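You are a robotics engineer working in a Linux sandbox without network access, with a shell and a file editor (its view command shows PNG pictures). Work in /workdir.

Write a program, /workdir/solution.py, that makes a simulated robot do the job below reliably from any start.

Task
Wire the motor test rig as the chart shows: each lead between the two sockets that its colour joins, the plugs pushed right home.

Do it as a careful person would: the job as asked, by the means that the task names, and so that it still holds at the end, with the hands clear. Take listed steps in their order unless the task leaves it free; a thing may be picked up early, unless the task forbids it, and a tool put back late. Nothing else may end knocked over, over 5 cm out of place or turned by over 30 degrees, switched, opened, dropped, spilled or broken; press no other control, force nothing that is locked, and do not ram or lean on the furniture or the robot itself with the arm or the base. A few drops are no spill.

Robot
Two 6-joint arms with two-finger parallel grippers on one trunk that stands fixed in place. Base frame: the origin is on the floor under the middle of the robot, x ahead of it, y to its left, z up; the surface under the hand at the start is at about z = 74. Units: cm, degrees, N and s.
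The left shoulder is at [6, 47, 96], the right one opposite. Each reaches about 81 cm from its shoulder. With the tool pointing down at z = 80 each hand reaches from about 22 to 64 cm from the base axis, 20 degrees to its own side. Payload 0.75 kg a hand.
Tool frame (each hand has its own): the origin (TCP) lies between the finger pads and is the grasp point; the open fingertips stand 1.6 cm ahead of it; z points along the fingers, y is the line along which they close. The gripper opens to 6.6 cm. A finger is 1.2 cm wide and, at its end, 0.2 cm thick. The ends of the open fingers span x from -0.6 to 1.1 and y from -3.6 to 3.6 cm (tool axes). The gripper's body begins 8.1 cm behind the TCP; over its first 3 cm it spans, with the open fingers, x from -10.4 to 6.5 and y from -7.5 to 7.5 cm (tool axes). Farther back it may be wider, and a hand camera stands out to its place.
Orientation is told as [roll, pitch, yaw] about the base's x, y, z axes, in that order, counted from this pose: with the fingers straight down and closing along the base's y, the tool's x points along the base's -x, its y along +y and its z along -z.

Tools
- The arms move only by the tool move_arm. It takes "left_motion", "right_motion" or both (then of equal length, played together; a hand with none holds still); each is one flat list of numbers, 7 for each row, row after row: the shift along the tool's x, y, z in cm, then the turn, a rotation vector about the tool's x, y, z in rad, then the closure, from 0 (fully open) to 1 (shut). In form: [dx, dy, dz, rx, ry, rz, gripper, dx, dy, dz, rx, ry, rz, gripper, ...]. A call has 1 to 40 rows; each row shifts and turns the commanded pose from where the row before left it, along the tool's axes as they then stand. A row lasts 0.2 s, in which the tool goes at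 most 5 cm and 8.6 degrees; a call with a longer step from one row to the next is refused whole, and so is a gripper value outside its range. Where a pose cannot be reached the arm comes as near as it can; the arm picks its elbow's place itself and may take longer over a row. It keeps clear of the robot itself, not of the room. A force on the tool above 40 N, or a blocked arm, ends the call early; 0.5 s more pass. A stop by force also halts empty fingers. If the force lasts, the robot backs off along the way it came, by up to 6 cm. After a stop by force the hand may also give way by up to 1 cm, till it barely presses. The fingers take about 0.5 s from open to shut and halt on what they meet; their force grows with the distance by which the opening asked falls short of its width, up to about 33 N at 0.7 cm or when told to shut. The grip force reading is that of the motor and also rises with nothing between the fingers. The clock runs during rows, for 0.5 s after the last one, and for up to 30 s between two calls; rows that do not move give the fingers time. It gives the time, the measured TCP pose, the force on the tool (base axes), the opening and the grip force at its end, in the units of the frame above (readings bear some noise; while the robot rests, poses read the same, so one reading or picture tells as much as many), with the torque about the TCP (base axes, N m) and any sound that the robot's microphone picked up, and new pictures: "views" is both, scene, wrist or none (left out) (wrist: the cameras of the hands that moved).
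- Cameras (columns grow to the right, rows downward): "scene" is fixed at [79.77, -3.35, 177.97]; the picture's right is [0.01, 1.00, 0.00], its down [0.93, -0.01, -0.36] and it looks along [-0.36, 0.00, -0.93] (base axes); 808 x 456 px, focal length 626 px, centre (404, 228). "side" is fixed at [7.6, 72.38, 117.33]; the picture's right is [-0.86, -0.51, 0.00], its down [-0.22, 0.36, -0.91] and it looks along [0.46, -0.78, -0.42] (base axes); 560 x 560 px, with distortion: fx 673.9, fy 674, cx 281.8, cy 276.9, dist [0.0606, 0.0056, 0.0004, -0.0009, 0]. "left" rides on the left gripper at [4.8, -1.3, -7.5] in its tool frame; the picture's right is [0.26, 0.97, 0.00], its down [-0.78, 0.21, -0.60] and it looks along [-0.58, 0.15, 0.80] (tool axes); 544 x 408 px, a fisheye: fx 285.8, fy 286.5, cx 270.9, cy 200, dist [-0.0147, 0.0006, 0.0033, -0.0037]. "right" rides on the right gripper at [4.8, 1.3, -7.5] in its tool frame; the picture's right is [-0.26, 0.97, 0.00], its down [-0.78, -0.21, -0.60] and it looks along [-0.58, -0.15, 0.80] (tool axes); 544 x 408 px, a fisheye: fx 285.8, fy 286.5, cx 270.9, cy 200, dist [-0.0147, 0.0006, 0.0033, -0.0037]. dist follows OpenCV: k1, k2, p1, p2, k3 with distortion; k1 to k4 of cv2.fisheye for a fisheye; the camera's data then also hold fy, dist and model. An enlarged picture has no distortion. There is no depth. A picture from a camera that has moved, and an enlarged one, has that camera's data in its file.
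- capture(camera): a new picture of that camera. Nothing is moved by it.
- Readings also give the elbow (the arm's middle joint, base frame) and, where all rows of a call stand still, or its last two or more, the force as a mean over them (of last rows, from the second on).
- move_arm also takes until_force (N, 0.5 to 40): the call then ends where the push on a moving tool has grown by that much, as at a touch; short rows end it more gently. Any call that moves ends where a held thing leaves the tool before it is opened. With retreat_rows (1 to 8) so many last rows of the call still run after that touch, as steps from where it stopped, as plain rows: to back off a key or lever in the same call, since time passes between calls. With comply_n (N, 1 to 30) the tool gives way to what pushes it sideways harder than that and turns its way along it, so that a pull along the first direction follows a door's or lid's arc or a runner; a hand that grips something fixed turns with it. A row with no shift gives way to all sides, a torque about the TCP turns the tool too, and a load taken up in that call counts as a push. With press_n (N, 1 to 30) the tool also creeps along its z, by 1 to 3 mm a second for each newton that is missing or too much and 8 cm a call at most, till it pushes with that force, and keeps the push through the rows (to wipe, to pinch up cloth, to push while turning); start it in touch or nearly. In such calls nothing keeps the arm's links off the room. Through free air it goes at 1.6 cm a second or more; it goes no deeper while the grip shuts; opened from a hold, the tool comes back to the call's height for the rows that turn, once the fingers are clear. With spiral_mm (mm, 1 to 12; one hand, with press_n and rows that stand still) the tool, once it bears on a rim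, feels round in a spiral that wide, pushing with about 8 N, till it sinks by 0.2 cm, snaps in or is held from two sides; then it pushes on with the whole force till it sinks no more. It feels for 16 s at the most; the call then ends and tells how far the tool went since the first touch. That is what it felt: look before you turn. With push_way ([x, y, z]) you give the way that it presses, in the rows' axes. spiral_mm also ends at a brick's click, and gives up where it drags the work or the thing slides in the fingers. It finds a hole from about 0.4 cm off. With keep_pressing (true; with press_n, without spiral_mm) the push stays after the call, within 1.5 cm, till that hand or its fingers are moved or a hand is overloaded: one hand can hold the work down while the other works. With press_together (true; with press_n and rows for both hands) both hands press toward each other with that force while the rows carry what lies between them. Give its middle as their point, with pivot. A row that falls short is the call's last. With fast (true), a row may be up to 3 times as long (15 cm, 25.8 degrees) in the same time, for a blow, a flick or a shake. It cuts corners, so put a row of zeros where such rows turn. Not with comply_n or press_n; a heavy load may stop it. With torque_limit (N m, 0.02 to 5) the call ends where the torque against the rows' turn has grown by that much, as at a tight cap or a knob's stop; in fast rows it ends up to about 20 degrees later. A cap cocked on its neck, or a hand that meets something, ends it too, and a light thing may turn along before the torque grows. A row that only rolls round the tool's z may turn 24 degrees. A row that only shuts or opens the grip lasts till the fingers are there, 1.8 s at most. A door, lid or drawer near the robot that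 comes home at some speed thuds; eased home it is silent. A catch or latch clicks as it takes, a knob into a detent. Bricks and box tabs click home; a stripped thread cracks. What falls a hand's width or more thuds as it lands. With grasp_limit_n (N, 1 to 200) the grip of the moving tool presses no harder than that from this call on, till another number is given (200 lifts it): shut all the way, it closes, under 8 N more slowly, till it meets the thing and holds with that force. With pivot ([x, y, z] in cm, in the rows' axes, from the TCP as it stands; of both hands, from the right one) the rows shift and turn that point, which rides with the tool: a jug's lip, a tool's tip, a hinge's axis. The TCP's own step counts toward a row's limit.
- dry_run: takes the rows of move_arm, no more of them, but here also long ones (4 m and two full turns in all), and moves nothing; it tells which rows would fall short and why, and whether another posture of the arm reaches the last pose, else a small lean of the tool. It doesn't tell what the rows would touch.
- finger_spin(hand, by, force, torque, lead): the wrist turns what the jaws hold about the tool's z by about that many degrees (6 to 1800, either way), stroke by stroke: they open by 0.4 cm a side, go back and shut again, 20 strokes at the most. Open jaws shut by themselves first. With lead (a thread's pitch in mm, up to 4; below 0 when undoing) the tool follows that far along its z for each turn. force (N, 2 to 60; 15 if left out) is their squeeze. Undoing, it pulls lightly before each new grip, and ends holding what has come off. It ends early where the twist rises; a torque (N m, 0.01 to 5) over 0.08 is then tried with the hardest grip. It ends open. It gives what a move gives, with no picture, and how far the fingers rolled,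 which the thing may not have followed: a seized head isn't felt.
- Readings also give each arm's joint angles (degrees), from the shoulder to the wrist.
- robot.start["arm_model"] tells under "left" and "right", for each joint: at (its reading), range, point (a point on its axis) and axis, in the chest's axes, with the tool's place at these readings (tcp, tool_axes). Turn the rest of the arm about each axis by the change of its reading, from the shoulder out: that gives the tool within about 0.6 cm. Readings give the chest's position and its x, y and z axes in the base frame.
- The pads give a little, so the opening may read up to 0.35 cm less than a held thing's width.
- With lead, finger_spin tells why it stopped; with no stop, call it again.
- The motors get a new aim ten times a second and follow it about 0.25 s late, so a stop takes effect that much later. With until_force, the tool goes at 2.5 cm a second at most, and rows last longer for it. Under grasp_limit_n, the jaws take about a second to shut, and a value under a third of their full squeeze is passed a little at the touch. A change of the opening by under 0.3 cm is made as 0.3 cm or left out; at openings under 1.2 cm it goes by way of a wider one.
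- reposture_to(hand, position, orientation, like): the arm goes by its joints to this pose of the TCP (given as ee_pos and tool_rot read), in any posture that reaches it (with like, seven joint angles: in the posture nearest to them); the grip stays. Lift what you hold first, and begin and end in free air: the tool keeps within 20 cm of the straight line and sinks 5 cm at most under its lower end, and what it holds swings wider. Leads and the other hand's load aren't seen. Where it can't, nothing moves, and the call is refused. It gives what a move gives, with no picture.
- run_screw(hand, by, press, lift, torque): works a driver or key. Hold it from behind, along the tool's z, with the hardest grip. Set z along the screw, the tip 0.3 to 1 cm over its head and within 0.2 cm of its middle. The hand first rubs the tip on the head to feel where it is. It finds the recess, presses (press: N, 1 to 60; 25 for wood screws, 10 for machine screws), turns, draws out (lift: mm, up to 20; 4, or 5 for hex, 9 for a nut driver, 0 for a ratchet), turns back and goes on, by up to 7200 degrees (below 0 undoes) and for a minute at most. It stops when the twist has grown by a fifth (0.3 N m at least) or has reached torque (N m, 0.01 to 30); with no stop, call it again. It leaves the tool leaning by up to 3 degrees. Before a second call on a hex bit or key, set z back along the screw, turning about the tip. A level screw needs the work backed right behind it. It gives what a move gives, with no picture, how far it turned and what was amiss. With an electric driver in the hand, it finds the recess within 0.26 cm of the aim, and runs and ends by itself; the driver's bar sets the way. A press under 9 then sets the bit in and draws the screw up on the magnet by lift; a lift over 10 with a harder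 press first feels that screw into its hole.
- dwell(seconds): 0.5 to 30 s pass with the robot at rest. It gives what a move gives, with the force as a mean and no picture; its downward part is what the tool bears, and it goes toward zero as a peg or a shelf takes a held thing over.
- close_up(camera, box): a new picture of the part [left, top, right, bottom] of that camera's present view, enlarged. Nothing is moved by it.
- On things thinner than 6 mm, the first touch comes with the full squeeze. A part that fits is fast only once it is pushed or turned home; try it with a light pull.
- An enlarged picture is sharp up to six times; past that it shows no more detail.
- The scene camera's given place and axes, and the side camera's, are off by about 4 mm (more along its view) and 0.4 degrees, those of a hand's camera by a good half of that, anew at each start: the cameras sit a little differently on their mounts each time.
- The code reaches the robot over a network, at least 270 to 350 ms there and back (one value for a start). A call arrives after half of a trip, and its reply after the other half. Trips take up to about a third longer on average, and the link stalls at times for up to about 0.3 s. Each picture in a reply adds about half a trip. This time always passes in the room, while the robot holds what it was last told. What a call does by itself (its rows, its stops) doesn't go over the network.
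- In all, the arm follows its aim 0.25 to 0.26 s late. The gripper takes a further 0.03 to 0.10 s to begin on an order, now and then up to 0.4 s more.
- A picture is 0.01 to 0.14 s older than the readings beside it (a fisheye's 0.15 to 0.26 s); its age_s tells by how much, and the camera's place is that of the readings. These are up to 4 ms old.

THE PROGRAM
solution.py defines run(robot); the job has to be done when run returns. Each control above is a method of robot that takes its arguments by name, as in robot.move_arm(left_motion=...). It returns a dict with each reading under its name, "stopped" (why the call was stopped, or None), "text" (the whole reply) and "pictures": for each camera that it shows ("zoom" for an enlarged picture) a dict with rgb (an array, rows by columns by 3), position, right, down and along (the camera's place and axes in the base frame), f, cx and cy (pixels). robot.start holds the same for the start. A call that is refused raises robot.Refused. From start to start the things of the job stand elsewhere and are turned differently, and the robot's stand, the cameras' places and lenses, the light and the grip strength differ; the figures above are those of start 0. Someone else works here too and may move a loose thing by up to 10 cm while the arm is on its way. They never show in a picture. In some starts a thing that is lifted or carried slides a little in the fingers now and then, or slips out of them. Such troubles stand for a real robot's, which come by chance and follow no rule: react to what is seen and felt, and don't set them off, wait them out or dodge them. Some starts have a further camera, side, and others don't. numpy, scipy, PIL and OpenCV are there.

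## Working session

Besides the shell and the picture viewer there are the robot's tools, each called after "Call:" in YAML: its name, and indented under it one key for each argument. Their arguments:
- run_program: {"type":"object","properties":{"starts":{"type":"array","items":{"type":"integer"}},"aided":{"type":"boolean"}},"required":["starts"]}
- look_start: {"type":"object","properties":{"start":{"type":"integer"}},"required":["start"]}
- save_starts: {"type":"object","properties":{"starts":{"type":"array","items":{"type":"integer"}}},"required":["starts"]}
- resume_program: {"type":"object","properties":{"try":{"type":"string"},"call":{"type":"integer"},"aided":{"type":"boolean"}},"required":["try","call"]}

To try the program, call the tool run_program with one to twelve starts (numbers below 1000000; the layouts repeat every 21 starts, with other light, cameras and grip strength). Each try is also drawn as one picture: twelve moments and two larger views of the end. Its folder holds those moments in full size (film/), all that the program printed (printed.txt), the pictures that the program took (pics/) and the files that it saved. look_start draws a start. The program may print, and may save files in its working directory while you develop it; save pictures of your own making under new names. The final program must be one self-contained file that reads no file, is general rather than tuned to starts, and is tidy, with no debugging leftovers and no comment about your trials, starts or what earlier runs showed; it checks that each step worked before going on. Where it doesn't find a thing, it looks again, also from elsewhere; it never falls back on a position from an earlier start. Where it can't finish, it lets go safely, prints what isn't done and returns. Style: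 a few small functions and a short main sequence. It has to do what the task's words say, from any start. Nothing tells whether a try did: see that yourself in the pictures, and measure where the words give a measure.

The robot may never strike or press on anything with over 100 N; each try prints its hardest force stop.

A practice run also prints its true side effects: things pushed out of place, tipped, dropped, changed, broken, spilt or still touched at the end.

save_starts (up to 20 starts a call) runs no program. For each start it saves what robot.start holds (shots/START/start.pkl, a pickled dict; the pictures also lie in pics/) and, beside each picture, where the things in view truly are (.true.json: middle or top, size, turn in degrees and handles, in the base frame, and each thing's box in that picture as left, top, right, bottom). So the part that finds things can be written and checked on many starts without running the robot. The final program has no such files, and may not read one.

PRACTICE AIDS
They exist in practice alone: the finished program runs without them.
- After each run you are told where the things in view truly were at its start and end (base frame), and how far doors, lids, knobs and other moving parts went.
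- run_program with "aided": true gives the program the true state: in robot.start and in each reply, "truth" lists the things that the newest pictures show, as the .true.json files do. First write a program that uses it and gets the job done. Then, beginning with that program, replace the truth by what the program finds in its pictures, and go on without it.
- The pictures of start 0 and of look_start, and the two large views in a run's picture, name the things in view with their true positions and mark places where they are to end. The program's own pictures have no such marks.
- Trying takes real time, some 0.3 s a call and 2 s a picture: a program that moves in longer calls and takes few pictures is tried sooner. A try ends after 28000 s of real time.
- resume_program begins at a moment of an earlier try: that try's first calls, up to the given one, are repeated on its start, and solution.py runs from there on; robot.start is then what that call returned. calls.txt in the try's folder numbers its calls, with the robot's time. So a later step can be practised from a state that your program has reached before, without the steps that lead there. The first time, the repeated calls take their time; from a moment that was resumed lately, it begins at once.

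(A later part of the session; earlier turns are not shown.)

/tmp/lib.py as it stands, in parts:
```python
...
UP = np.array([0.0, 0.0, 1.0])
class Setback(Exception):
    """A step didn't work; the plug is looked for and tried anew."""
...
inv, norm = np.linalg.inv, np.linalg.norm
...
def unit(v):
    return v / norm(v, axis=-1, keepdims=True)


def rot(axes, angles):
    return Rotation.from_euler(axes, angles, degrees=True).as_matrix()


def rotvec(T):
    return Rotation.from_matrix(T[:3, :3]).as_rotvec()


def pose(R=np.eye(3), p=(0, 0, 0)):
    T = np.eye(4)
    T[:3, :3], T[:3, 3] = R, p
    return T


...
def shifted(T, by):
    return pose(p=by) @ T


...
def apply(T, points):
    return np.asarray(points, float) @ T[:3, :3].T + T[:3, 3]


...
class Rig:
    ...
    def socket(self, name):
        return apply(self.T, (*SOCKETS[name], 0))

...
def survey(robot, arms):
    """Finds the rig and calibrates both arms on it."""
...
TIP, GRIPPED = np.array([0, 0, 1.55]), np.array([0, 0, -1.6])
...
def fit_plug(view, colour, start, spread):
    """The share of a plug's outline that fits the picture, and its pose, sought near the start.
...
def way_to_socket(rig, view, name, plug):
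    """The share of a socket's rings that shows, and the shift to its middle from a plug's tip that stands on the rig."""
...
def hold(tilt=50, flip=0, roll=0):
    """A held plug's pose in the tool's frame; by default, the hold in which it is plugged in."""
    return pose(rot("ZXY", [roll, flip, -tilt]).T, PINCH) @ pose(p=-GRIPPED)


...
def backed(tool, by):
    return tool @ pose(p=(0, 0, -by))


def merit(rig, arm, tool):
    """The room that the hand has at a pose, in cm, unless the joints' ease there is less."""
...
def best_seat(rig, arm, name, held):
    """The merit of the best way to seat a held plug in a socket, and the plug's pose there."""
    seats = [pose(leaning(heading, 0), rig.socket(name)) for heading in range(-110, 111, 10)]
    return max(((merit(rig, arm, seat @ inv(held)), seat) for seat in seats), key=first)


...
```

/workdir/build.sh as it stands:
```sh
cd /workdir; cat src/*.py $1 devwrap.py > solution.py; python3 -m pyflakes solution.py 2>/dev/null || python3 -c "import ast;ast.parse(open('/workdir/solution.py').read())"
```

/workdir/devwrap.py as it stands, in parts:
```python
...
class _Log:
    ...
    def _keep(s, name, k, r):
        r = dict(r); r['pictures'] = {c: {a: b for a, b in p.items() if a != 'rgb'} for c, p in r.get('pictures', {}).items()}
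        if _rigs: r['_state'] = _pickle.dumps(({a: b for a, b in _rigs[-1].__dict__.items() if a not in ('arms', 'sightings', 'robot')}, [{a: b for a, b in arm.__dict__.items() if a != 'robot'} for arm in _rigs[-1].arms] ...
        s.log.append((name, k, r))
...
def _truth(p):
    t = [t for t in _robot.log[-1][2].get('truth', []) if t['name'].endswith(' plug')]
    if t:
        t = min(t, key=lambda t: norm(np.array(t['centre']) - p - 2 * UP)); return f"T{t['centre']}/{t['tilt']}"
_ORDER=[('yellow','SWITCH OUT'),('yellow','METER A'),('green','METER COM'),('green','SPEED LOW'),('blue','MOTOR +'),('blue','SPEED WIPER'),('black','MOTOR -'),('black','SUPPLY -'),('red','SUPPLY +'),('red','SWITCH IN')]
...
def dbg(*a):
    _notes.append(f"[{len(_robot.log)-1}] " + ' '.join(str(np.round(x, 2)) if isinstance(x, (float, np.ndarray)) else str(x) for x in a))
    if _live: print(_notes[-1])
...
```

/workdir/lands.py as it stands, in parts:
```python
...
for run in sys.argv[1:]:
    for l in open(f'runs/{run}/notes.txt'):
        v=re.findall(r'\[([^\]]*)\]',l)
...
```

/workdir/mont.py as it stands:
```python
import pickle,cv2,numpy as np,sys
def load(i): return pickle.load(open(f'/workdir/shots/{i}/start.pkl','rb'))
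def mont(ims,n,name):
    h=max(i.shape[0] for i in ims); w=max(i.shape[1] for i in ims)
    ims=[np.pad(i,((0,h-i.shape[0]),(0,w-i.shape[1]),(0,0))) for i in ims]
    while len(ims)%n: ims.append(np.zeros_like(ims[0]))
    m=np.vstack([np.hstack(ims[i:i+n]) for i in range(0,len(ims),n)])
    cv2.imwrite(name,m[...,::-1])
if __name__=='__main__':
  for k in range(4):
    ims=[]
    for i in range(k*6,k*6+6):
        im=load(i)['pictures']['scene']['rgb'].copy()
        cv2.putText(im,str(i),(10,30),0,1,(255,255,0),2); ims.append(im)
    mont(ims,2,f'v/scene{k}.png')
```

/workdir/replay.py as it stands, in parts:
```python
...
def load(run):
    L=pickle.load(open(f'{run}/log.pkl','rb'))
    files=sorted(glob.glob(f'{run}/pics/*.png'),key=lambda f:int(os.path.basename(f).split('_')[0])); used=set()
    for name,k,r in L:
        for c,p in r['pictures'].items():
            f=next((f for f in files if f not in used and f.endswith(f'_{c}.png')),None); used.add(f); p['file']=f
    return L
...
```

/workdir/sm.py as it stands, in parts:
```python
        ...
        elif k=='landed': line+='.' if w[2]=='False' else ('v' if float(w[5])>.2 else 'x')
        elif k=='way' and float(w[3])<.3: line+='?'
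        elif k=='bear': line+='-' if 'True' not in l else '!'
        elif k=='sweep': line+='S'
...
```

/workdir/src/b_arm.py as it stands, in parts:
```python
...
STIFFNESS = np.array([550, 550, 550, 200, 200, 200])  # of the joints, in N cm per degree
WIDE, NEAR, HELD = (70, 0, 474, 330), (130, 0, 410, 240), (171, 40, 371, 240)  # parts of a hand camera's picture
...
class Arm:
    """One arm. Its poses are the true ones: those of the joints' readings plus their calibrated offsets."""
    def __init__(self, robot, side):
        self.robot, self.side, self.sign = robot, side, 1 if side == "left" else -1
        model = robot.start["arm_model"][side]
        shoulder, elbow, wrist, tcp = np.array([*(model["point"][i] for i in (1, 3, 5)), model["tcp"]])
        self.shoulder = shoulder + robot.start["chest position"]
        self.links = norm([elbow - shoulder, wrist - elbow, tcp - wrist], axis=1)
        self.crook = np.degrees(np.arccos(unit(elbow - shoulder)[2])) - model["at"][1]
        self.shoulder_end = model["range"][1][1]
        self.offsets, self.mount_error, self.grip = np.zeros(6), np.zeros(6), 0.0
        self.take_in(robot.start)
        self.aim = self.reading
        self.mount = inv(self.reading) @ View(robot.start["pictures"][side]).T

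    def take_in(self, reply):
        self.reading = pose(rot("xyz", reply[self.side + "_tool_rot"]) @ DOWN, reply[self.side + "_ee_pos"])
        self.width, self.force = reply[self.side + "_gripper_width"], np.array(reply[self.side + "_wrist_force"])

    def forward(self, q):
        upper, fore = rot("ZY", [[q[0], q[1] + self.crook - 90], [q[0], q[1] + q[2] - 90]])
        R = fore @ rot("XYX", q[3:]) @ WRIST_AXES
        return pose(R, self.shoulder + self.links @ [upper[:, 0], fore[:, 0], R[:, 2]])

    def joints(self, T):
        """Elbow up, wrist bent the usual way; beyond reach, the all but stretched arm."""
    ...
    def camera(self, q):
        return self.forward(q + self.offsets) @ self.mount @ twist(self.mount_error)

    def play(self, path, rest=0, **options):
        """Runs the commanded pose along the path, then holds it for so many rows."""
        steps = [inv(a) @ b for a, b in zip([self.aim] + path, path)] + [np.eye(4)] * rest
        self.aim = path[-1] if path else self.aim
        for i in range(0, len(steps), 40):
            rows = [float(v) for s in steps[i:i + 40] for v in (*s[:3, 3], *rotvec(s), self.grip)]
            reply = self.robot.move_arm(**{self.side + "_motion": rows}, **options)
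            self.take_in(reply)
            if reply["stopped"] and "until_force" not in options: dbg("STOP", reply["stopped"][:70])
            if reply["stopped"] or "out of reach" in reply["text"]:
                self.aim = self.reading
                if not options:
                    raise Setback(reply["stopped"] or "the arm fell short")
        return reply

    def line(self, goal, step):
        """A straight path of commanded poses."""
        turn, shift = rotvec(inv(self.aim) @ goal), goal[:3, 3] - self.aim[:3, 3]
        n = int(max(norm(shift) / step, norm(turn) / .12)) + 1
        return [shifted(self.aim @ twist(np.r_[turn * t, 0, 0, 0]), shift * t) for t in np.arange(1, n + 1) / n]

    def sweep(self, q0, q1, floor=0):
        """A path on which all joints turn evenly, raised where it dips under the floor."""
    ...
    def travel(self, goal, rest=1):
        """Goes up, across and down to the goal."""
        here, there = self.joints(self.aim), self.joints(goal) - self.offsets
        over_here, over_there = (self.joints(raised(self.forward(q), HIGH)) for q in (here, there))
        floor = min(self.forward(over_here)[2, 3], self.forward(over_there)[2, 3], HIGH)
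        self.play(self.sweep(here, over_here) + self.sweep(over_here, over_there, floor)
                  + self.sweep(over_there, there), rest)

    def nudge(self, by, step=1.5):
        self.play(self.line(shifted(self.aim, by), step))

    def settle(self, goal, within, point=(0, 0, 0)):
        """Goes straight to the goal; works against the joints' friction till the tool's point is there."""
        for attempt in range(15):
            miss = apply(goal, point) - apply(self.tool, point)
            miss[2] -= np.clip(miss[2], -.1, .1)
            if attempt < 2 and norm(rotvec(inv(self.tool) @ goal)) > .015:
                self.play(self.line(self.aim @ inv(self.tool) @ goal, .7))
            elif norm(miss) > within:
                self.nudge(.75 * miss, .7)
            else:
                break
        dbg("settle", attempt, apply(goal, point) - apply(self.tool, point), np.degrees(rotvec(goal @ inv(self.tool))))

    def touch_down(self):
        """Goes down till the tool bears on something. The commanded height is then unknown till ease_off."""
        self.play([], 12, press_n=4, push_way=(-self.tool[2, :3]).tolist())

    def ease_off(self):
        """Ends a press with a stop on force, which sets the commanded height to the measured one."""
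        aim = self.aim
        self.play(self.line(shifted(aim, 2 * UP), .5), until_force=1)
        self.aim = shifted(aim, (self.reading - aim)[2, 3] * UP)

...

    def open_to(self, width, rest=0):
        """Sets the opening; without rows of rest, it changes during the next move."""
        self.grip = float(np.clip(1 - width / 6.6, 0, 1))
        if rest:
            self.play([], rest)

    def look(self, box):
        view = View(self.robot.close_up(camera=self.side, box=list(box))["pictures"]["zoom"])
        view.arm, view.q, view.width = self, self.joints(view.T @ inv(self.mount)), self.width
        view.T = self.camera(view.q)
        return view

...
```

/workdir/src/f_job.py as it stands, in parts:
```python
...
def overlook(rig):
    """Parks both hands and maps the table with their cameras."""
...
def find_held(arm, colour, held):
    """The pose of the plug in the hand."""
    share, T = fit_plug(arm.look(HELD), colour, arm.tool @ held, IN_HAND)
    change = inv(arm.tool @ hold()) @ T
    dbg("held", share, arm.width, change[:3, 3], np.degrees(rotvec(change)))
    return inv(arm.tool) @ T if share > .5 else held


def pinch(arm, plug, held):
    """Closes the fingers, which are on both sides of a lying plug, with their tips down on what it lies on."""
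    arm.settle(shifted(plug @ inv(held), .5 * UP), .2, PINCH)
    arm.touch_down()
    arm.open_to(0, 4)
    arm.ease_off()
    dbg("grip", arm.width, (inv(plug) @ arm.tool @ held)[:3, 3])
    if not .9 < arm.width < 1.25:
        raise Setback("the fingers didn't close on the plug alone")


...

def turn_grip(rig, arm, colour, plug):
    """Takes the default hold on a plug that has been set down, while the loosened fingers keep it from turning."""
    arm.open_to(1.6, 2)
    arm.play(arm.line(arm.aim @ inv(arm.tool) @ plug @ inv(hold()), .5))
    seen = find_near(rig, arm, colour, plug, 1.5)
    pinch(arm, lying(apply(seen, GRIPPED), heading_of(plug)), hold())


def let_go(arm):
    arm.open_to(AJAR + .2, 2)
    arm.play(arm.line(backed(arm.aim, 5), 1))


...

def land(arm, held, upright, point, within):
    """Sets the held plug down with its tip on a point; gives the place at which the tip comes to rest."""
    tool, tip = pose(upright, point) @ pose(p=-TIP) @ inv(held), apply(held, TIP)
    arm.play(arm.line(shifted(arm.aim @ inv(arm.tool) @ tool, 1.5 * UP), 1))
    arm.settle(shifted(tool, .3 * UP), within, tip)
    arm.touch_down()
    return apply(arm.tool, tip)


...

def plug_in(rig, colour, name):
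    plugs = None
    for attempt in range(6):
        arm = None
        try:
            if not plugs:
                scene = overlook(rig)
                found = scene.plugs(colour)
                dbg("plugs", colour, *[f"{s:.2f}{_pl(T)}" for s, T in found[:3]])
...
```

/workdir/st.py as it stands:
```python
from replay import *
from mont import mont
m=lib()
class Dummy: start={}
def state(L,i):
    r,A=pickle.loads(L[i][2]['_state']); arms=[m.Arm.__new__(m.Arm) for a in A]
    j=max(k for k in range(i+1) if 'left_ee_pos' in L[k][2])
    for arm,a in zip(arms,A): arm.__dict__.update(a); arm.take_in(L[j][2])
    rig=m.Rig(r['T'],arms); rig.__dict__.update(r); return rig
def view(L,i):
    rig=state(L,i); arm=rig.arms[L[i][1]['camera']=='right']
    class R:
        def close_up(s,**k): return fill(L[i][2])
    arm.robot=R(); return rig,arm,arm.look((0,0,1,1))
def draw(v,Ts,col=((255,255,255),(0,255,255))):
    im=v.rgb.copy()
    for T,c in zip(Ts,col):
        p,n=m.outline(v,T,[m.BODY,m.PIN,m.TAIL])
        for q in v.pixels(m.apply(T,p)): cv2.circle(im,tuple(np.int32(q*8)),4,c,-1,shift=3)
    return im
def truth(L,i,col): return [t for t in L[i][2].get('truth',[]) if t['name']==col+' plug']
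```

```bash
cd /workdir && cp -r src old/src_021 && python3 - <<'E'
import re
p='src/b_arm.py'; s=open(p).read()
a=s.index('    def play('); b=s.index('    def line(')
s=s[:a]+'''    def play(self, path, rest=0, **options):
        """Runs the commanded pose along the path, then holds it for so many rows; gives the last reply."""
        steps = [inv(a) @ b for a, b in zip([self.aim] + path, path)] + [np.eye(4)] * rest
        self.aim = path[-1] if path else self.aim
        for i in range(0, len(steps), 40):
            rows = [float(v) for s in steps[i:i + 40] for v in (*s[:3, 3], *rotvec(s), self.grip)]
            reply = self.robot.move_arm(**{self.side + "_motion": rows}, **options)
            self.take_in(reply)
            self.stopped = reply["stopped"] or ("out of reach" in reply["text"] and "the arm fell short")
            if self.stopped:
                if "sank" not in self.stopped: dbg("STOP", self.stopped[:90])
                self.aim = self.reading
                break
        return reply

    def go(self, path, rest=0):
        """Runs a path on which nothing should stop the arm."""
        self.play(path, rest)
        if self.stopped:
            raise Setback(self.stopped)

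'''+s[b:]
s=s.replace('''        here, there = self.joints(self.aim), self.joints(goal) - self.offsets
''','''        self.aim = self.reading
        here, there = self.joints(self.aim), self.joints(goal) - self.offsets
''')
s=s.replace('''        self.play(self.sweep(here, over_here) + self.sweep(over_here, over_there, floor)
                  + self.sweep(over_there, there), rest)''','''        self.go(self.sweep(here, over_here) + self.sweep(over_here, over_there, floor)
                + self.sweep(over_there, there), rest)''')
s=s.replace("self.play(self.line(shifted(self.aim, by), step))","self.go(self.line(shifted(self.aim, by), step))")
a=s.index('    def settle('); b=s.index('    def open_to(')
s=s[:a]+'''    def head_for(self, goal, step=.7):
        self.go(self.line(self.aim @ inv(self.tool) @ goal, step))

    def settle(self, goal, within, point):
        """Goes straight to the goal; works against the joints' friction till the tool's point is there."""
        for attempt in range(9):
            miss = apply(goal, point) - apply(self.tool, point)
            miss[2] -= np.clip(miss[2], -.15, .15)
            if attempt < 2 and norm(rotvec(inv(self.tool) @ goal)) > .015:
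                self.head_for(goal)
            elif norm(miss) > within:
                self.nudge(.75 * miss, .7)
            else:
                break
        dbg("settle", attempt, apply(goal, point) - apply(self.tool, point), np.degrees(rotvec(goal @ inv(self.tool))))

    def press_down(self, force=4, **options):
        return self.play([], 12, press_n=force, push_way=(-self.tool[2, :3]).tolist(), **options)

    def bear(self, force):
        """Winds the joints up by as much as it takes for the tool to meet this force."""
        q = self.joints(self.reading)
        levers = np.degrees([(self.forward(q + turn) - self.forward(q))[:3, 3] for turn in np.eye(6)])
        return self.play(self.line(self.forward(self.joints(self.aim) + levers @ (self.force - force) / STIFFNESS), .4))

    def relax(self):
        """Unwinds the joints, so that the tool presses on nothing."""
        for _ in range(4):
            self.bear(2 * UP)
            if norm(self.force) < 7:
                break
        self.aim = self.reading

'''+s[b:]
s=s.replace('''    def open_to(self, width, rest=0):''','''    def open_to(self, width, rest=0, **options):''').replace("            self.play([], rest)\n","            self.play([], rest, **options)\n")
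open(p,'w').write(s)

p='src/f_job.py'; s=open(p).read()
s=s.replace('arm.touch_down()','arm.press_down()').replace('arm.ease_off()','arm.relax()')
a=s.index('def turn_grip('); b=s.index('def let_go(')
s=s[:a]+'''def turn_grip(arm, plug):
    """Turns the hand about a plug that has been set down, into the default hold, with the lightest of grips."""
    arm.open_to(0, 3, grasp_limit_n=3)
    dbg("light", arm.width, _robot.log[-1][2][arm.side + "_grip_force"])
    arm.head_for(shifted(plug @ inv(hold()), .3 * UP))
    arm.press_down()
    arm.open_to(0, 3, grasp_limit_n=200)
    dbg("turned", arm.width, _robot.log[-1][2][arm.side + "_grip_force"], (inv(plug) @ arm.tool @ hold())[:3, 3], np.degrees(rotvec(inv(plug) @ arm.tool @ hold())))
    arm.relax()


'''+s[b:]
s=s.replace("arm.play(arm.line(backed(arm.aim, 5), 1))","arm.go(arm.line(backed(arm.aim, 5), 1))").replace("turn_grip(rig, arm, colour, plug)","turn_grip(arm, plug)")
a=s.index('def land('); b=s.index('def plug_in(')
s=s[:a]+'''def hover(arm, held, home, point, within):
    """Brings the held plug, upright as at home, to just over a point; pressed down, it will stray outward to it."""
    inward = unit((arm.shoulder - point) * (1, 1, 0))
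    tool = pose(home[:3, :3], point + .12 * inward) @ pose(p=-TIP) @ inv(held)
    arm.head_for(shifted(tool, 1.5 * UP), 1)
    arm.settle(shifted(tool, .3 * UP), within, apply(held, TIP))


def push_home(arm, tip, mouth):
    """Pushes ever harder, steering and wiggling, as a tilted plug jams; tells whether it snapped in."""
    for step, force in enumerate((12, 19, 24, 27, 30, 30, 12, 20, 26, 30, 32, 32, 32)):
        miss = mouth - apply(arm.tool, tip)
        if miss[2] < .5:
            break
        sideways = rot("Z", 135 * step)[:2, 0] * 5 * (step > 2) - 7 * np.tanh(miss[:2] / .2)
        snapped = "snap" in arm.bear(np.r_[sideways, force])["text"]
        dbg("  bear", force, apply(arm.tool, tip) - mouth, arm.force, snapped, _truth(mouth))
        if snapped:
            return True
    return False


def seat(rig, arm, colour, name):
    """Pushes the held plug home in a socket. Set down beside it first, the tip shows how far off it is."""
    arm.nudge(5 * UP)
    held = find_held(arm, colour, hold())
    home = best_seat(rig, arm, name, held)[1]
    aside = max((.7 * rot("Z", angle)[:, 0] for angle in range(0, 360, 60)),
                key=lambda shift: merit(rig, arm, shifted(home, shift + UP) @ inv(held)))
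    arm.travel(shifted(home @ inv(held), 8 * UP), 2)
    for attempt in range(3):
        held = find_held(arm, colour, held)
        room = merit(rig, arm, home @ inv(held))
        dbg("seat", name, room, np.degrees(np.arctan2(-home[1, 0], -home[0, 0])))
        if arm.width < .9 or room <= 0:
            raise Setback("the plug slipped")
        hover(arm, held, home, home[:3, 3] + aside, .25)
        arm.press_down()
        held = find_held(arm, colour, held)
        shown, way = way_to_socket(rig, arm.view, name, arm.tool @ held)
        mouth = apply(arm.tool @ held, TIP) + way
        dbg("way", shown, home[:3, :3].T @ way, home[:3, :3].T @ (mouth - rig.socket(name)), _truth(mouth))
        arm.relax()
        arm.nudge(2 * UP)
        if shown > .3:
            hover(arm, held, home, mouth, .1)
            arm.press_down(6, spiral_mm=3)
            dbg("spiral", apply(arm.tool @ held, TIP) - mouth, arm.force, _truth(mouth))
            snapped = push_home(arm, apply(held, TIP), mouth)
            arm.relax()
            if snapped:
                rig.plugged[name] = colour
                let_go(arm)
                dbg("DONE", name, _truth(mouth))
                arm.look(NEAR)
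                return
            arm.nudge(3 * UP)
    raise Setback("the plug didn't snap in")


'''+s[b:]
open(p,'w').write(s)
p='src/b_arm.py'; s=open(p).read()
s=s.replace('''        view.T = self.camera(view.q)
        return view''','''        view.T, self.view = self.camera(view.q), view
        return view''')
open(p,'w').write(s)
p='devwrap.py'; s=open(p).read()
s=s.replace("if a != 'robot'} for arm","if a not in ('robot', 'view')} for arm")
open(p,'w').write(s)
p='sm.py'; s=open(p).read()
s=s.replace("        elif k=='way' and float(w[3])<.3: line+='?'\n","        elif k=='way': line+='?' if float(w[2])<.3 else '.'\n        elif k=='spiral': line+='v' if float(w[4])<-.5 else 'x'\n        elif k=='STOP': line+='#'\n")
open(p,'w').write(s)
E
cat > /tmp/e3.py <<'E'


def run(robot):
    arms = [Arm(robot, side) for side in ("left", "right")]
    rig = survey(robot, arms)
    for colour, name in _ORDER[:2] + _ORDER[4:6]:
        plug_in(rig, colour, name)
    overlook(rig)
E
sh build.sh /tmp/e3.py
```

```text
(no output)
```

Call:
run_program:
  starts: [0,3,9,19]
  aided: true

```text
start 0: the program ran to its end; ended at 675 s after 339 calls; force stops 0; side effects: none; picture: runs/024_start0/film.png
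truly, at the start (base frame, cm): red lead middle [46.6, 34.1, 74.2]; red plug middle [35.5, 32.4, 74.6], turned -71.0 degrees; red plug middle [36.9, 28.4, 74.6], turned -71.0 degrees; yellow lead middle [51.6, 23.9, 74.2]; yellow plug middle [40.3, 23.7, 74.6], turned -78.0 degrees; yellow plug middle [41.2, 19.6, 74.6], turned -78.0 degrees; green lead middle [50.5, 15.7, 74.2]; green plug middle [40.0, 11.9, 74.6], turned -59.0 degrees; green plug middle [42.2, 8.3, 74.6], turned -59.0 degrees; blue lead middle [43.0, -27.3, 74.2]; blue plug middle [31.6, -27.7, 74.6], turned -55.0 degrees; blue plug middle [34.0, -31.1, 74.6], turned -55.0 degrees; black lead middle [68.2, -35.3, 74.2]; black plug middle [57.9, -39.7, 74.6], turned -56.0 degrees; black plug middle [60.2, -43.2, 74.6], turned -56.0 degrees; wiring chart middle [77.0, 0.8, 87.3], turned -94.0 degrees
truly, at the end (base frame, cm): red lead middle [46.6, 34.1, 74.2]; red plug middle [35.5, 32.4, 74.6], turned -71.0 degrees; red plug middle [36.9, 28.4, 74.6], turned -71.0 degrees; yellow lead middle [47.1, -7.4, 80.2]; yellow plug middle [44.6, -4.4, 79.3], turned -166.0 degrees; yellow plug middle [54.0, -15.0, 79.3], turned 17.0 degrees; green lead middle [50.5, 15.7, 74.2]; green plug middle [40.0, 11.8, 74.6], turned -60.0 degrees; green plug middle [42.2, 8.3, 74.6], turned -59.0 degrees; blue lead middle [50.9, -22.3, 80.6]; blue plug middle [54.0, -19.2, 79.3], turned -99.0 degrees; blue plug middle [44.6, -16.6, 79.3], turned 1.0 degrees; black lead middle [68.2, -35.3, 74.2]; black plug middle [57.9, -39.7, 74.6], turned -56.0 degrees; black plug middle [60.2, -43.2, 74.6], turned -56.0 degrees

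start 3: the program ran to its end; ended at 720 s after 378 calls; force stops 2, the hardest at 40 N; side effects: none; picture: runs/024_start3/film.png
truly, at the start (base frame, cm): red lead middle [61.9, 30.9, 74.2]; red plug middle [52.1, 35.9, 74.6], turned -111.0 degrees; red plug middle [50.5, 32.0, 74.6], turned -104.0 degrees; yellow lead middle [45.7, 22.4, 74.2]; yellow plug middle [35.1, 17.9, 74.6], turned -56.0 degrees; yellow plug middle [37.7, 14.7, 74.6], turned -56.0 degrees; green lead middle [54.1, 24.1, 74.3]; green plug middle [43.2, 22.2, 74.6], turned -67.0 degrees; green plug middle [44.5, 18.0, 74.6], turned -68.0 degrees; blue lead middle [61.4, -27.0, 74.2]; blue plug middle [52.5, -24.9, 74.6], turned -77.0 degrees; blue plug middle [53.4, -29.0, 74.6], turned -77.0 degrees; black lead middle [56.5, -46.5, 74.2]; black plug middle [48.6, -38.6, 74.6], turned -124.0 degrees; black plug middle [46.2, -42.1, 74.6], turned -124.0 degrees; wiring chart middle [77.6, -7.8, 87.3], turned -99.0 degrees
truly, at the end (base frame, cm): red lead middle [61.9, 30.9, 74.2]; red plug middle [52.1, 35.9, 74.6], turned -111.0 degrees; red plug middle [50.5, 32.0, 74.6], turned -104.0 degrees; yellow lead middle [51.4, -4.2, 80.8]; yellow plug middle [44.6, 0.6, 79.3], turned -102.0 degrees; yellow plug middle [54.0, -10.1, 79.9], turned 125.0 degrees; green lead middle [55.7, 20.1, 75.5]; green plug middle [46.8, 13.9, 74.6], turned 45.0 degrees; green plug middle [45.2, 16.5, 74.6], turned 110.0 degrees; blue lead middle [51.2, -17.5, 83.0]; blue plug middle [54.0, -14.2, 79.3], turned -103.0 degrees; blue plug middle [44.6, -11.6, 79.3], turned -97.0 degrees; black lead middle [56.5, -46.5, 74.2]; black plug middle [48.6, -38.6, 74.6], turned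 -124.0 degrees; black plug middle [46.2, -42.1, 74.6], turned -124.0 degrees

start 9: the program ran to its end; ended at 604 s after 319 calls; force stops 0; side effects: none; picture: runs/024_start9/film.png
truly, at the start (base frame, cm): red lead middle [60.7, 28.1, 74.2]; red plug middle [49.7, 30.5, 74.6], turned -91.0 degrees; red plug middle [49.6, 26.3, 74.6], turned -91.0 degrees; yellow lead middle [53.9, 15.6, 74.2]; yellow plug middle [42.7, 16.5, 74.6], turned -84.0 degrees; yellow plug middle [43.2, 12.3, 74.6], turned -84.0 degrees; green lead middle [58.8, 7.9, 74.2]; green plug middle [47.6, 8.4, 74.6], turned -82.0 degrees; green plug middle [48.2, 4.2, 74.6], turned -82.0 degrees; blue lead middle [62.4, -36.4, 74.3]; blue plug middle [53.9, -32.9, 74.6], turned -90.0 degrees; blue plug middle [53.9, -37.1, 74.6], turned -90.0 degrees; black lead middle [53.3, -48.7, 74.2]; black plug middle [42.3, -46.7, 74.6], turned -90.0 degrees; black plug middle [42.3, -50.8, 74.6], turned -90.0 degrees
truly, at the end (base frame, cm): red lead middle [60.7, 28.1, 74.2]; red plug middle [49.7, 30.5, 74.6], turned -91.0 degrees; red plug middle [49.6, 26.3, 74.6], turned -91.0 degrees; yellow lead middle [51.8, -14.8, 82.7]; yellow plug middle [44.6, -9.4, 79.3], turned -170.0 degrees; yellow plug middle [54.0, -20.0, 79.3], turned -161.0 degrees; green lead middle [58.8, 7.9, 74.2]; green plug middle [47.6, 8.4, 74.6], turned -82.0 degrees; green plug middle [48.2, 4.2, 74.6], turned -82.0 degrees; blue lead middle [50.2, -27.8, 83.2]; blue plug middle [54.0, -24.2, 79.3], turned -33.0 degrees; blue plug middle [44.6, -21.6, 79.3], turned -119.0 degrees; black lead middle [53.3, -48.7, 74.2]; black plug middle [42.3, -46.7, 74.6], turned -90.0 degrees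; black plug middle [42.3, -50.9, 74.6], turned -90.0 degrees

start 19: the program ran to its end; ended at 861 s after 448 calls; force stops 2, the hardest at 40 N; side effects: none; picture: runs/024_start19/film.png
truly, at the start (base frame, cm): red lead middle [50.9, 30.5, 74.2]; red plug middle [41.8, 35.8, 74.6], turned -122.0 degrees; red plug middle [39.5, 32.2, 74.6], turned -122.0 degrees; yellow lead middle [66.4, 24.6, 74.2]; yellow plug middle [56.8, 26.9, 74.6], turned -91.0 degrees; yellow plug middle [56.7, 22.7, 74.6], turned -91.0 degrees; green lead middle [47.1, 12.2, 74.2]; green plug middle [37.9, 16.3, 74.6], turned -123.0 degrees; green plug middle [35.6, 12.8, 74.6], turned -123.0 degrees; blue lead middle [41.5, -23.9, 74.2]; blue plug middle [33.1, -16.4, 74.6], turned -123.0 degrees; blue plug middle [30.9, -20.0, 74.6], turned -120.0 degrees; black lead middle [43.6, -31.7, 74.2]; black plug middle [33.1, -28.2, 74.6], turned -100.0 degrees; black plug middle [32.3, -32.3, 74.6], turned -93.0 degrees
truly, at the end (base frame, cm): red lead middle [50.9, 30.5, 74.2]; red plug middle [41.8, 35.8, 74.6], turned -122.0 degrees; red plug middle [39.5, 32.2, 74.6], turned -122.0 degrees; yellow lead middle [49.4, -3.5, 82.1]; yellow plug middle [54.1, -10.1, 80.1], turned -145.0 degrees; yellow plug middle [44.6, 0.6, 79.3], turned -179.0 degrees; green lead middle [47.3, 12.2, 74.2]; green plug middle [38.3, 16.2, 74.6], turned -123.0 degrees; green plug middle [35.6, 12.8, 74.6], turned -123.0 degrees; blue lead middle [49.5, -14.2, 81.2]; blue plug middle [44.6, -11.6, 79.3], turned 172.0 degrees; blue plug middle [54.0, -14.2, 79.3], turned -94.0 degrees; black lead middle [43.6, -31.6, 74.3]; black plug middle [33.1, -28.3, 74.6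], turned -99.0 degrees; black plug middle [32.3, -32.3, 74.6], turned -93.0 degrees
```

```bash
cd /workdir; python3 sm.py 024_start0 024_start3 024_start9 024_start19; for s in 0 3 9 19; do grep -A2 -h light runs/024_start$s/notes.txt | cut -c1-110| grep -v '^--'; done
```

```text
024_start0
   62 ok  SWITCH OUT   28Ld.v-!
   228 ok  METER A      68Ll 85Rt.v-------------.x?<170 nosnap> 183Rt.v---!
   284 ok  MOTOR +      234Rt.v---------!
   333 ok  SPEED WIPER  290Rt.v---!
024_start3
   63 ok  SWITCH OUT   28Ld.v--!
   266 NO  METER A      69Ll 91Rt.v-------------<149 slip> 160Rt.v-------------#<213 the force on the tool ># 220Rt<231 nogrip> 238Rl<248 nogrip> 255Rl<264 nogrip>
   315 ok  MOTOR +      271Rt.v--!
   372 ok  SPEED WIPER  321Rt.v-----!
024_start9
   73 ok  SWITCH OUT   28Lt.v-!
   185 ok  METER A      79Ll 97Rt.x<140 slip> 151Rd.v--!
   266 ok  MOTOR +      191Rt<217 slip> 228Rd.v--!
   313 ok  SPEED WIPER  272Rt.v--!
024_start19
   75 ok  SWITCH OUT   28Lt.v--!
   278 NO  METER A      81Ll 101Rt?.x<152 slip> 164Rt?.v-------------#<227 the force on the tool ># 234Rt<243 nogrip> 250Rt<259 nogrip> 266Rt<276 nogrip>
   316 ok  MOTOR +      283Rd.v---!
   442 ok  SPEED WIPER  322Rt.x.x.x<397 nosnap> 408Rd.v--!
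[101] light 1.12 3.3
[104] turned 1.04 33.0 [-0.21  0.26 -0.4 ] [ 1.02 -1.51 -1.77]
[107] held 0.46 1.04 [ 0.49 -0.06 -0.16] [ 1.35  2.34 -0.21]
[200] light 1.12 3.3
[203] turned 1.04 32.8 [-0.16  0.13  0.24] [ 0.36 -0.22 -1.42]
[206] held 0.56 1.04 [ 0.45  0.07 -0.3 ] [-0.56  3.43 -0.01]
[249] light 1.09 5.5
[252] turned 1.04 32.9 [-0.12  0.11  0.31] [-0.36 -0.23 -0.49]
[255] held 0.75 1.04 [ 0.62 -0.01 -0.07] [ 0.52  7.33 -0.26]
[307] light 1.17 3.6
[310] turned 1.04 33.5 [-0.12  0.33  0.26] [ 0.03 -0.15 -1.25]
[313] held 0.41 1.04 [-0.05 -0.03 -0.28] [ 0.59 -0.48  0.21]
[108] light 1.09 4.1
[111] turned 1.01 23.6 [0.01 0.18 0.46] [0.32 0.96 0.65]
[114] held 0.55 1.01 [ 0.22 -0.18 -0.45] [ 0.92  0.4  -0.22]
[175] light 1.13 3.9
[178] turned 1.05 24.2 [ 0.01 -0.01 -0.02] [ 0.12 -0.02  1.4 ]
[181] held 0.55 1.05 [ 0.43 -0.02  0.02] [0.69 2.9  0.34]
[287] light 1.13 4.1
[290] turned 1.05 24.6 [-0.    1.17  0.56] [2.17 1.87 0.11]
[293] held 0.74 1.05 [ 0.67 -0.07 -0.2 ] [ 0.8   6.74 -0.34]
[341] light 1.13 4.2
[344] turned 1.05 24.1 [0.05 0.21 0.42] [0.06 0.85 1.71]
[347] held 0.45 1.05 [ 0.27 -0.02 -0.11] [-0.35  1.04  0.12]
[42] light 1.11 5.7
[45] turned 1.03 30.1 [-0.11 -0.05  0.07] [-0.74  0.03 -1.35]
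[48] held 0.75 1.03 [ 0.37 -0.01 -0.15] [-0.97  6.5   0.35]
[115] light 1.11 5.4
[118] turned 1.03 30.3 [ 0.04 -0.19 -0.51] [-0.08 -1.6   3.16]
[121] held 0.61 1.03 [ 0.22 -0.08 -0.06] [2.57 3.18 0.16]
[207] light 1.1 5.0
[210] turned 1.03 30.1 [-0.08 -1.15 -0.72] [-1.37 -2.71  5.72]
[215] held 0.62 1.03 [ 0.55 -0.06 -0.25] [ 1.26  7.39 -0.46]
[287] light 1.11 5.4
[290] turned 1.03 30.0 [-0.07 -0.22 -0.01] [ 0.98 -0.41  1.48]
[293] held 0.56 1.03 [ 0.52  0.04 -0.18] [ 0.55  1.7  -0.11]
[43] light 1.12 3.9
[46] turned 1.04 32.8 [ 0.06 -0.7   1.02] [-1.3   3.14 -0.86]
[49] held 0.88 1.04 [ 0.59 -0.01 -0.04] [0.32 6.43 0.12]
[118] light 1.16 3.3
[121] turned 1.04 33.1 [-0.03 -0.08  0.02] [ 0.16 -0.33  0.88]
[124] held 0.5 1.04 [ 0.09 -0.01 -0.53] [-1.19  0.31  0.16]
[177] light 1.12 3.5
[180] turned 1.04 33.3 [0.01 0.05 0.04] [0.14 0.19 0.22]
[183] held 0.6 1.04 [ 0.3   0.11 -0.06] [-0.65  1.8   0.21]
[336] light 1.1 5.6
[339] turned 1.04 33.0 [-0.03  0.02  0.2 ] [ 0.07 -0.15  0.36]
[342] held 0.44 1.04 [ 0.16  0.07 -0.12] [ 0.32  1.35 -0.12]
```

```bash
cd /workdir && cat > t_h2.py <<'E'
from st import *
import re
ims=[]
for run in sys.argv[1:]:
  L=load('runs/'+run); want=False
  for l in open(f'runs/{run}/notes.txt'):
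    w=l.split()
    if len(w)<2: continue
    if w[1]=='plugs': col=w[2]
    if w[1]=='turned': want=True
    if w[1]=='held' and want:
        want=False; i=int(w[0][1:-1]); rig,arm,v=view(L,i)
        share,T=m.fit_plug(v,col,arm.tool@m.hold(),m.IN_HAND)
        best=max(((*m.fit_plug(v,col,arm.tool@m.hold(t),m.IN_HAND),t) for t in (50,62,74,86)),key=m.first)
        d=m.inv(arm.tool@m.hold())@best[1]
        im=cv2.resize(draw(v,[T,best[1]]),(330,330),interpolation=cv2.INTER_AREA)
        cv2.putText(im,f'{run[9:]}:{i} {share:.2f} {best[0]:.2f} {np.degrees(m.rotvec(d))[1]:.0f}',(3,15),0,.5,(255,0,255),2); ims.append(im)
        print(run,i,round(share,2),round(best[0],2),d[:3,3],np.degrees(m.rotvec(d)),(m.inv(arm.tool)@best[1]@m.pose(p=m.GRIPPED))[:3,3])
mont(ims[:20],4,'v/m.png')
E
python3 t_h2.py 024_start0 024_start3 024_start9 024_start19
```

```text
024_start0 107 0.46 0.61 [ 1.27 -0.03 -0.43] [ 0.17 35.94 -0.49] [ 0.41 -0.02  0.87]
024_start0 206 0.56 0.79 [ 0.78  0.01 -0.38] [-0.08 13.46 -0.06] [0.31 0.01 0.67]
024_start0 255 0.75 0.83 [ 0.79  0.02 -0.12] [-0.46 13.59 -0.12] [0.5  0.01 0.84]
024_start0 313 0.41 0.72 [ 0.66 -0.03 -0.19] [ 0.91  9.26 -0.09] [ 0.43 -0.    0.78]
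024_start3 114 0.55 0.76 [ 0.93 -0.06 -0.31] [-1.78 34.06  0.38] [ 0.29 -0.11  1.15]
024_start3 181 0.55 0.69 [ 0.81 -0.03 -0.08] [-0.5  35.14  0.25] [ 0.39 -0.05  1.42]
024_start3 293 0.74 0.82 [ 0.86 -0.04 -0.27] [-0.1  12.94 -0.2 ] [ 0.45 -0.04  0.67]
024_start3 347 0.45 0.77 [ 0.95 -0.02 -0.23] [-0.43 12.62 -0.32] [ 0.54 -0.03  0.62]
024_start9 48 0.75 0.82 [ 0.47 -0.02 -0.2 ] [ 0.24 14.85 -0.01] [ 0.23 -0.02  1.06]
024_start9 121 0.61 0.79 [ 1.22  0.02 -0.39] [ 0.2  26.24 -0.43] [0.46 0.03 0.66]
024_start9 215 0.62 0.78 [ 0.89 -0.02 -0.35] [ 0.52 14.46 -0.24] [ 0.38 -0.01  0.63]
024_start9 293 0.56 0.56 [ 0.52  0.04 -0.18] [ 0.55  1.7  -0.11] [0.47 0.05 0.73]
024_start19 49 0.88 0.88 [ 0.59 -0.01 -0.04] [0.32 6.43 0.12] [ 0.55 -0.    0.87]
024_start19 124 0.5 0.52 [ 0.4  -0.12 -0.55] [ 0.42  9.71 -0.03] [-0.02 -0.11  0.76]
024_start19 183 0.6 0.8 [ 0.8   0.08 -0.18] [-0.69 15.64 -0.37] [0.45 0.06 0.84]
024_start19 342 0.44 0.73 [ 0.87  0.06 -0.32] [-0.02 18.47 -0.33] [0.35 0.07 0.77]
```

View /workdir/v/m.png

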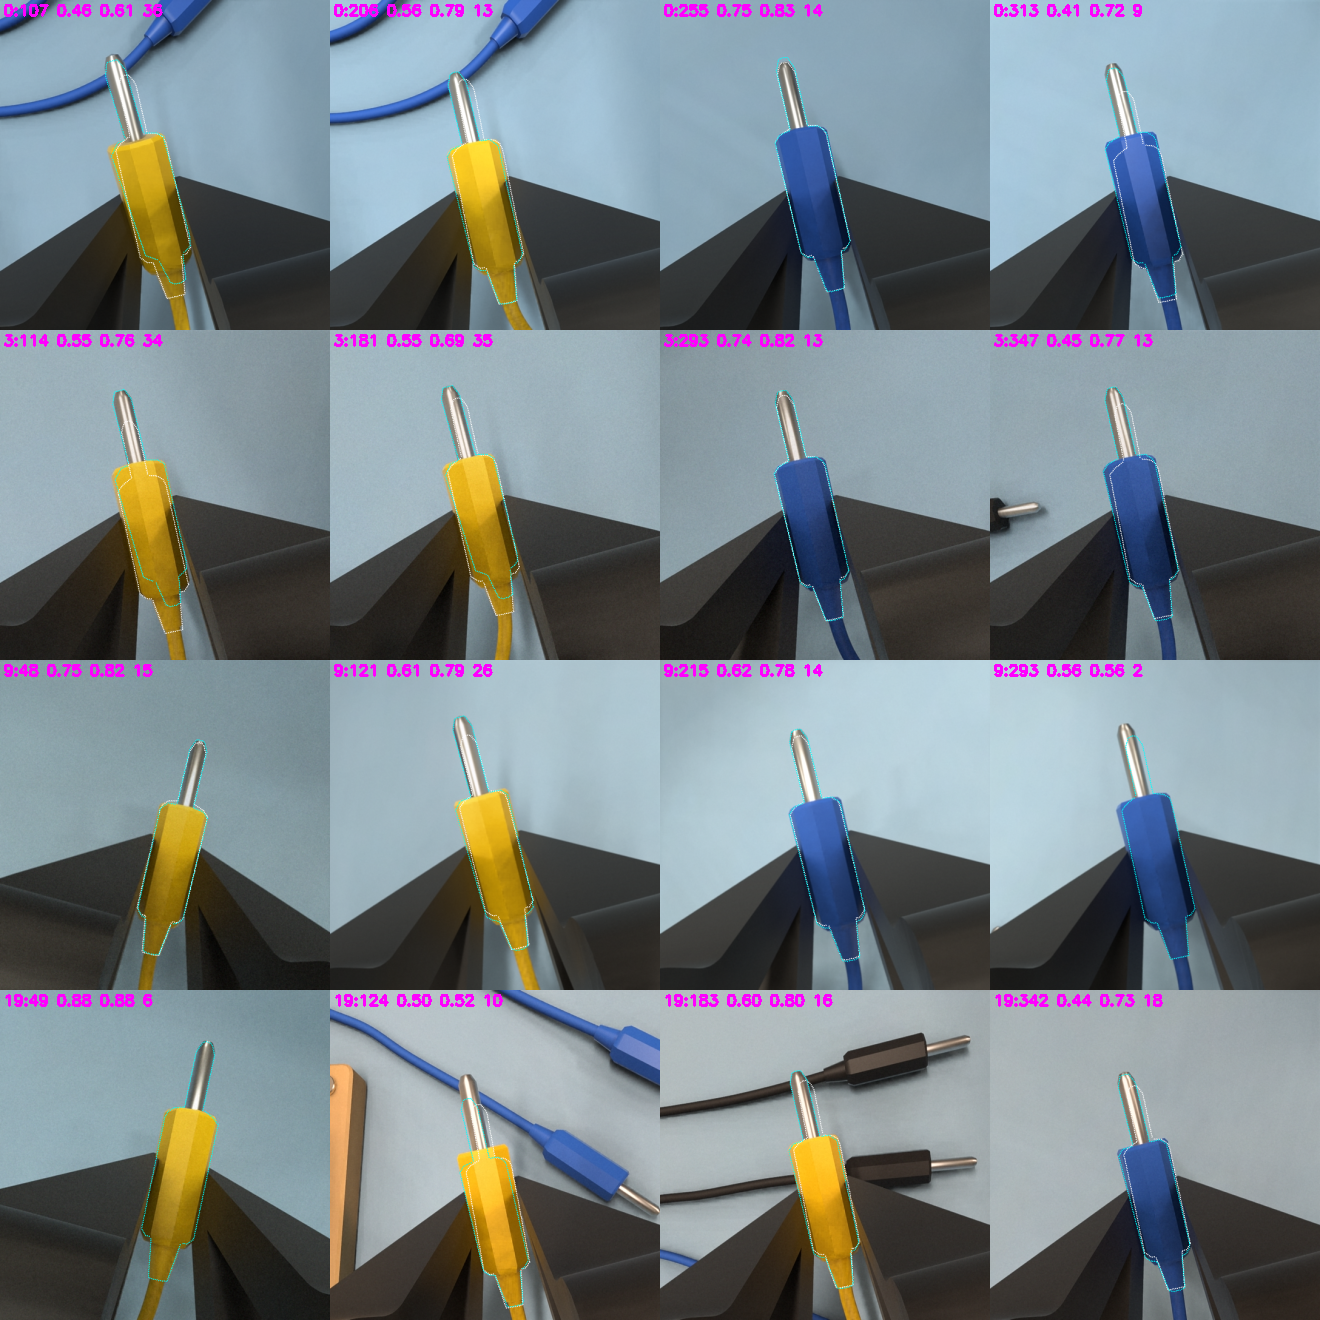

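```bash
cd /workdir && cat > trk.py <<'E'
from st import *
L=load('runs/'+sys.argv[1]); col=sys.argv[2]
for i in range(int(sys.argv[3]),int(sys.argv[4])+1):
    n,k,r=L[i]
    if n!='move_arm': print(i,n); continue
    side='left' if 'left_motion' in k else 'right'
    rig=state(L,i); arm=rig.arms[side=='right']
    t=truth(L,i,col)
    print(i,m.apply(arm.tool,m.PINCH),'w%.2f'%arm.width,np.round(arm.force),'P' if 'press_n' in k else ' ',*[f"{x['centre']}/{x.get('yaw',x.get('turn'))}/{x['tilt']}" for x in t])
E
python3 trk.py 021_start3 blue 578 588; python3 trk.py 021_start3 blue 607 614; python3 trk.py 021_start0 red 851 859; grep -h MOVE runs/021_start3/notes.txt | sed -n '16,22p'; grep -h MOVE runs/021_start0/notes.txt | tail -6; python3 - <<'E'
from st import *
L=load('runs/021_start3'); print([t for t in L[580][2]['truth'] if 'blue' in t['name']])
E
```

```text
578 [ 51.86 -29.47  74.28] w2.42 [-4. -1.  6.] P [54.0, -14.2, 79.3]/-84.0/1 [52.0, -29.5, 74.8]/-16.0/79
579 [ 51.56 -29.27  74.26] w1.05 [-2.  0. 10.]   [54.0, -14.2, 79.3]/-84.0/1 [51.8, -29.4, 74.8]/-14.0/79
580 [ 51.54 -29.26  74.29] w1.05 [4. 2. 2.]   [54.0, -14.2, 79.3]/-84.0/1 [51.8, -29.4, 74.8]/-14.0/79
581 [ 42.18 -35.22  78.12] w1.05 [1. 1. 3.]   [54.0, -14.2, 79.3]/-84.0/1 [42.4, -35.5, 78.5]/-29.0/79
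582 [ 41.99 -35.45  76.35] w1.05 [1. 1. 3.]   [54.0, -14.2, 79.3]/-84.0/1 [42.2, -35.7, 76.8]/-29.0/79
583 [ 41.9  -35.54  75.82] w1.05 [1. 0. 3.]   [54.0, -14.2, 79.3]/-84.0/1 [42.1, -35.8, 76.2]/-29.0/79
584 [ 41.85 -35.71  74.32] w1.05 [-6. -1. 11.] P [54.0, -14.2, 79.3]/-84.0/1 [42.1, -35.9, 74.8]/-29.0/79
585 [ 41.79 -35.7   74.35] w1.05 [-2. -1.  0.]   [54.0, -14.2, 79.3]/-84.0/1 [42.0, -35.9, 74.8]/-29.0/80
586 [ 41.76 -35.77  74.36] w1.64 [-1.  0. -0.]   [54.0, -14.2, 79.3]/-84.0/1 [42.8, -34.5, 74.6]/-19.0/90
587 [ 41.6  -35.7   74.67] w1.64 [-6. -3.  3.]   [54.0, -14.2, 79.3]/-84.0/1 [43.7, -33.4, 74.6]/-24.0/90
588 close_up
607 [ 42.46 -35.54  77.96] w1.05 [1. 1. 2.]   [54.0, -14.2, 79.3]/-84.0/1 [42.7, -35.7, 78.2]/-29.0/89
608 [ 42.06 -35.64  76.24] w1.05 [1. 0. 3.]   [54.0, -14.2, 79.3]/-84.0/1 [42.3, -35.8, 76.5]/-29.0/89
609 [ 41.93 -35.57  75.75] w1.05 [1. 1. 3.]   [54.0, -14.2, 79.3]/-84.0/1 [42.2, -35.8, 76.0]/-29.0/89
610 [ 41.9  -35.59  74.33] w1.05 [-2. -1. 10.] P [54.0, -14.2, 79.3]/-84.0/1 [42.1, -35.8, 74.6]/-30.0/90
611 [ 41.81 -35.6   74.35] w1.05 [-0.  0.  0.]   [54.0, -14.2, 79.3]/-84.0/1 [42.0, -35.8, 74.6]/-29.0/90
612 [ 41.76 -35.59  74.35] w1.64 [-0. -0.  0.]   [54.0, -14.2, 79.3]/-84.0/1 [42.5, -34.9, 74.6]/-19.0/90
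613 [ 41.57 -35.64  74.82] w1.64 [-6. -4.  3.]   [54.0, -14.2, 79.3]/-84.0/1 [43.5, -33.5, 74.6]/-22.0/90
614 close_up
851 [50.74  8.88 74.42] w0.96 [-1.  1.  0.]   [54.0, 1.8, 79.3]/-157.0/1 [48.8, 9.3, 75.2]/-126.0/67
852 [42.18 27.77 75.76] w0.96 [-2.  1.  4.]   [54.0, 1.8, 79.3]/-156.0/1 [40.6, 28.7, 76.4]/-173.0/62
853 [42.07 28.64 75.53] w0.96 [-5.  1.  1.]   [54.0, 1.8, 79.3]/-156.0/1 [40.5, 29.5, 76.2]/-173.0/66
854 [42.08 28.63 75.57] w0.96 [-5.  1.  3.]   [54.0, 1.8, 79.3]/-156.0/1 [40.5, 29.5, 76.3]/-173.0/67
855 [42.   28.65 74.45] w0.96 [-3.  1.  4.] P [54.0, 1.8, 79.3]/-155.0/1 [40.4, 29.5, 75.2]/-173.0/67
856 [41.85 28.66 74.46] w0.96 [0. 0. 1.]   [54.0, 1.8, 79.3]/-155.0/1 [40.3, 29.5, 75.2]/-173.0/67
857 [41.92 28.54 74.47] w1.56 [-1.  1.  2.]   [54.0, 1.8, 79.3]/-155.0/1 [42.8, 25.0, 74.6]/-142.0/90
858 [41.78 27.56 74.5 ] w1.56 [-5.  2.  8.]   [54.0, 1.8, 79.3]/-155.0/1 [42.8, 25.0, 74.6]/-140.0/90
859 close_up
[490] MOVE MOTOR + right (51.1,-25.7,74.5)@15 [  -0.    0. -110.] (40.5,-26.2,74.5)@-15 True
[518] MOVE MOTOR + right (38.9,-25.5,74.5)@0 [ -0.   0. -50.] None True
[565] MOVE SPEED WIPER right (50.8,-31.0,74.5)@60 [ -0.   0. -80.] (41.2,-37.0,74.5)@60 True
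[596] MOVE SPEED WIPER right (43.5,-34.6,74.5)@75 [ -0.   0. -80.] (41.2,-37.0,74.5)@60 True
[622] MOVE SPEED WIPER right (42.3,-34.7,74.5)@60 [ -0.   0. -80.] (41.2,-37.0,74.5)@60 True
[648] MOVE SPEED WIPER right (42.3,-34.7,74.5)@60 [ -0.   0. -80.] (41.2,-37.0,74.5)@60 True
[674] MOVE SPEED WIPER right (42.1,-35.0,74.5)@60 [ -0.   0. -80.] (41.2,-37.0,74.5)@60 True
[823] MOVE SWITCH IN left (49.6,9.7,74.5)@-30 [  -0.    0. -110.] (41.6,30.2,74.5)@-75 True
[841] MOVE SWITCH IN left (49.6,9.6,74.5)@-30 [  -0.    0. -110.] (41.6,30.2,74.5)@-75 True
[867] MOVE SWITCH IN left (43.4,25.5,74.5)@-45 [  -0.    0. -110.] (48.0,30.3,74.5)@-90 True
[896] MOVE SWITCH IN left (47.6,28.8,74.5)@-75 [  -0.    0. -110.] (51.0,33.3,74.5)@-90 True
[923] MOVE SWITCH IN left (51.1,30.3,74.5)@-75 [  -0.    0. -110.] (54.4,33.2,74.5)@-105 True
[950] MOVE SWITCH IN left (53.1,30.8,74.5)@-75 [  -0.    0. -110.] (48.0,30.3,74.5)@-90 True
[{'name': 'blue lead', 'centre': [58.3, -19.7, 80.9], 'corners': [[60.0, -14.9, 86.7], [55.0, -13.3, 84.7], [52.4, -27.1, 75.2], [60.8, -24.9, 76.4]], 'top_z': 87.0}, {'name': 'blue plug', 'centre': [54.0, -14.2, 79.3], 'size': [1.1, 1.1, 5.3], 'yaw': -84.0, 'tilt': 1, 'foot_top_z': [76.6, 81.9]}, {'name': 'blue plug', 'centre': [51.8, -29.4, 74.8], 'size': [1.1, 1.1, 5.3], 'yaw': -14.0, 'tilt': 79, 'foot_top_z': [73.7, 75.8]}, {'name': 'blue fuse', 'centre': [53.0, -57.3, 75.4], 'size': [1.9, 0.6, 1.9], 'yaw': -90.0, 'tilt': 0, 'foot_top_z': [74.4, 76.3]}]
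```

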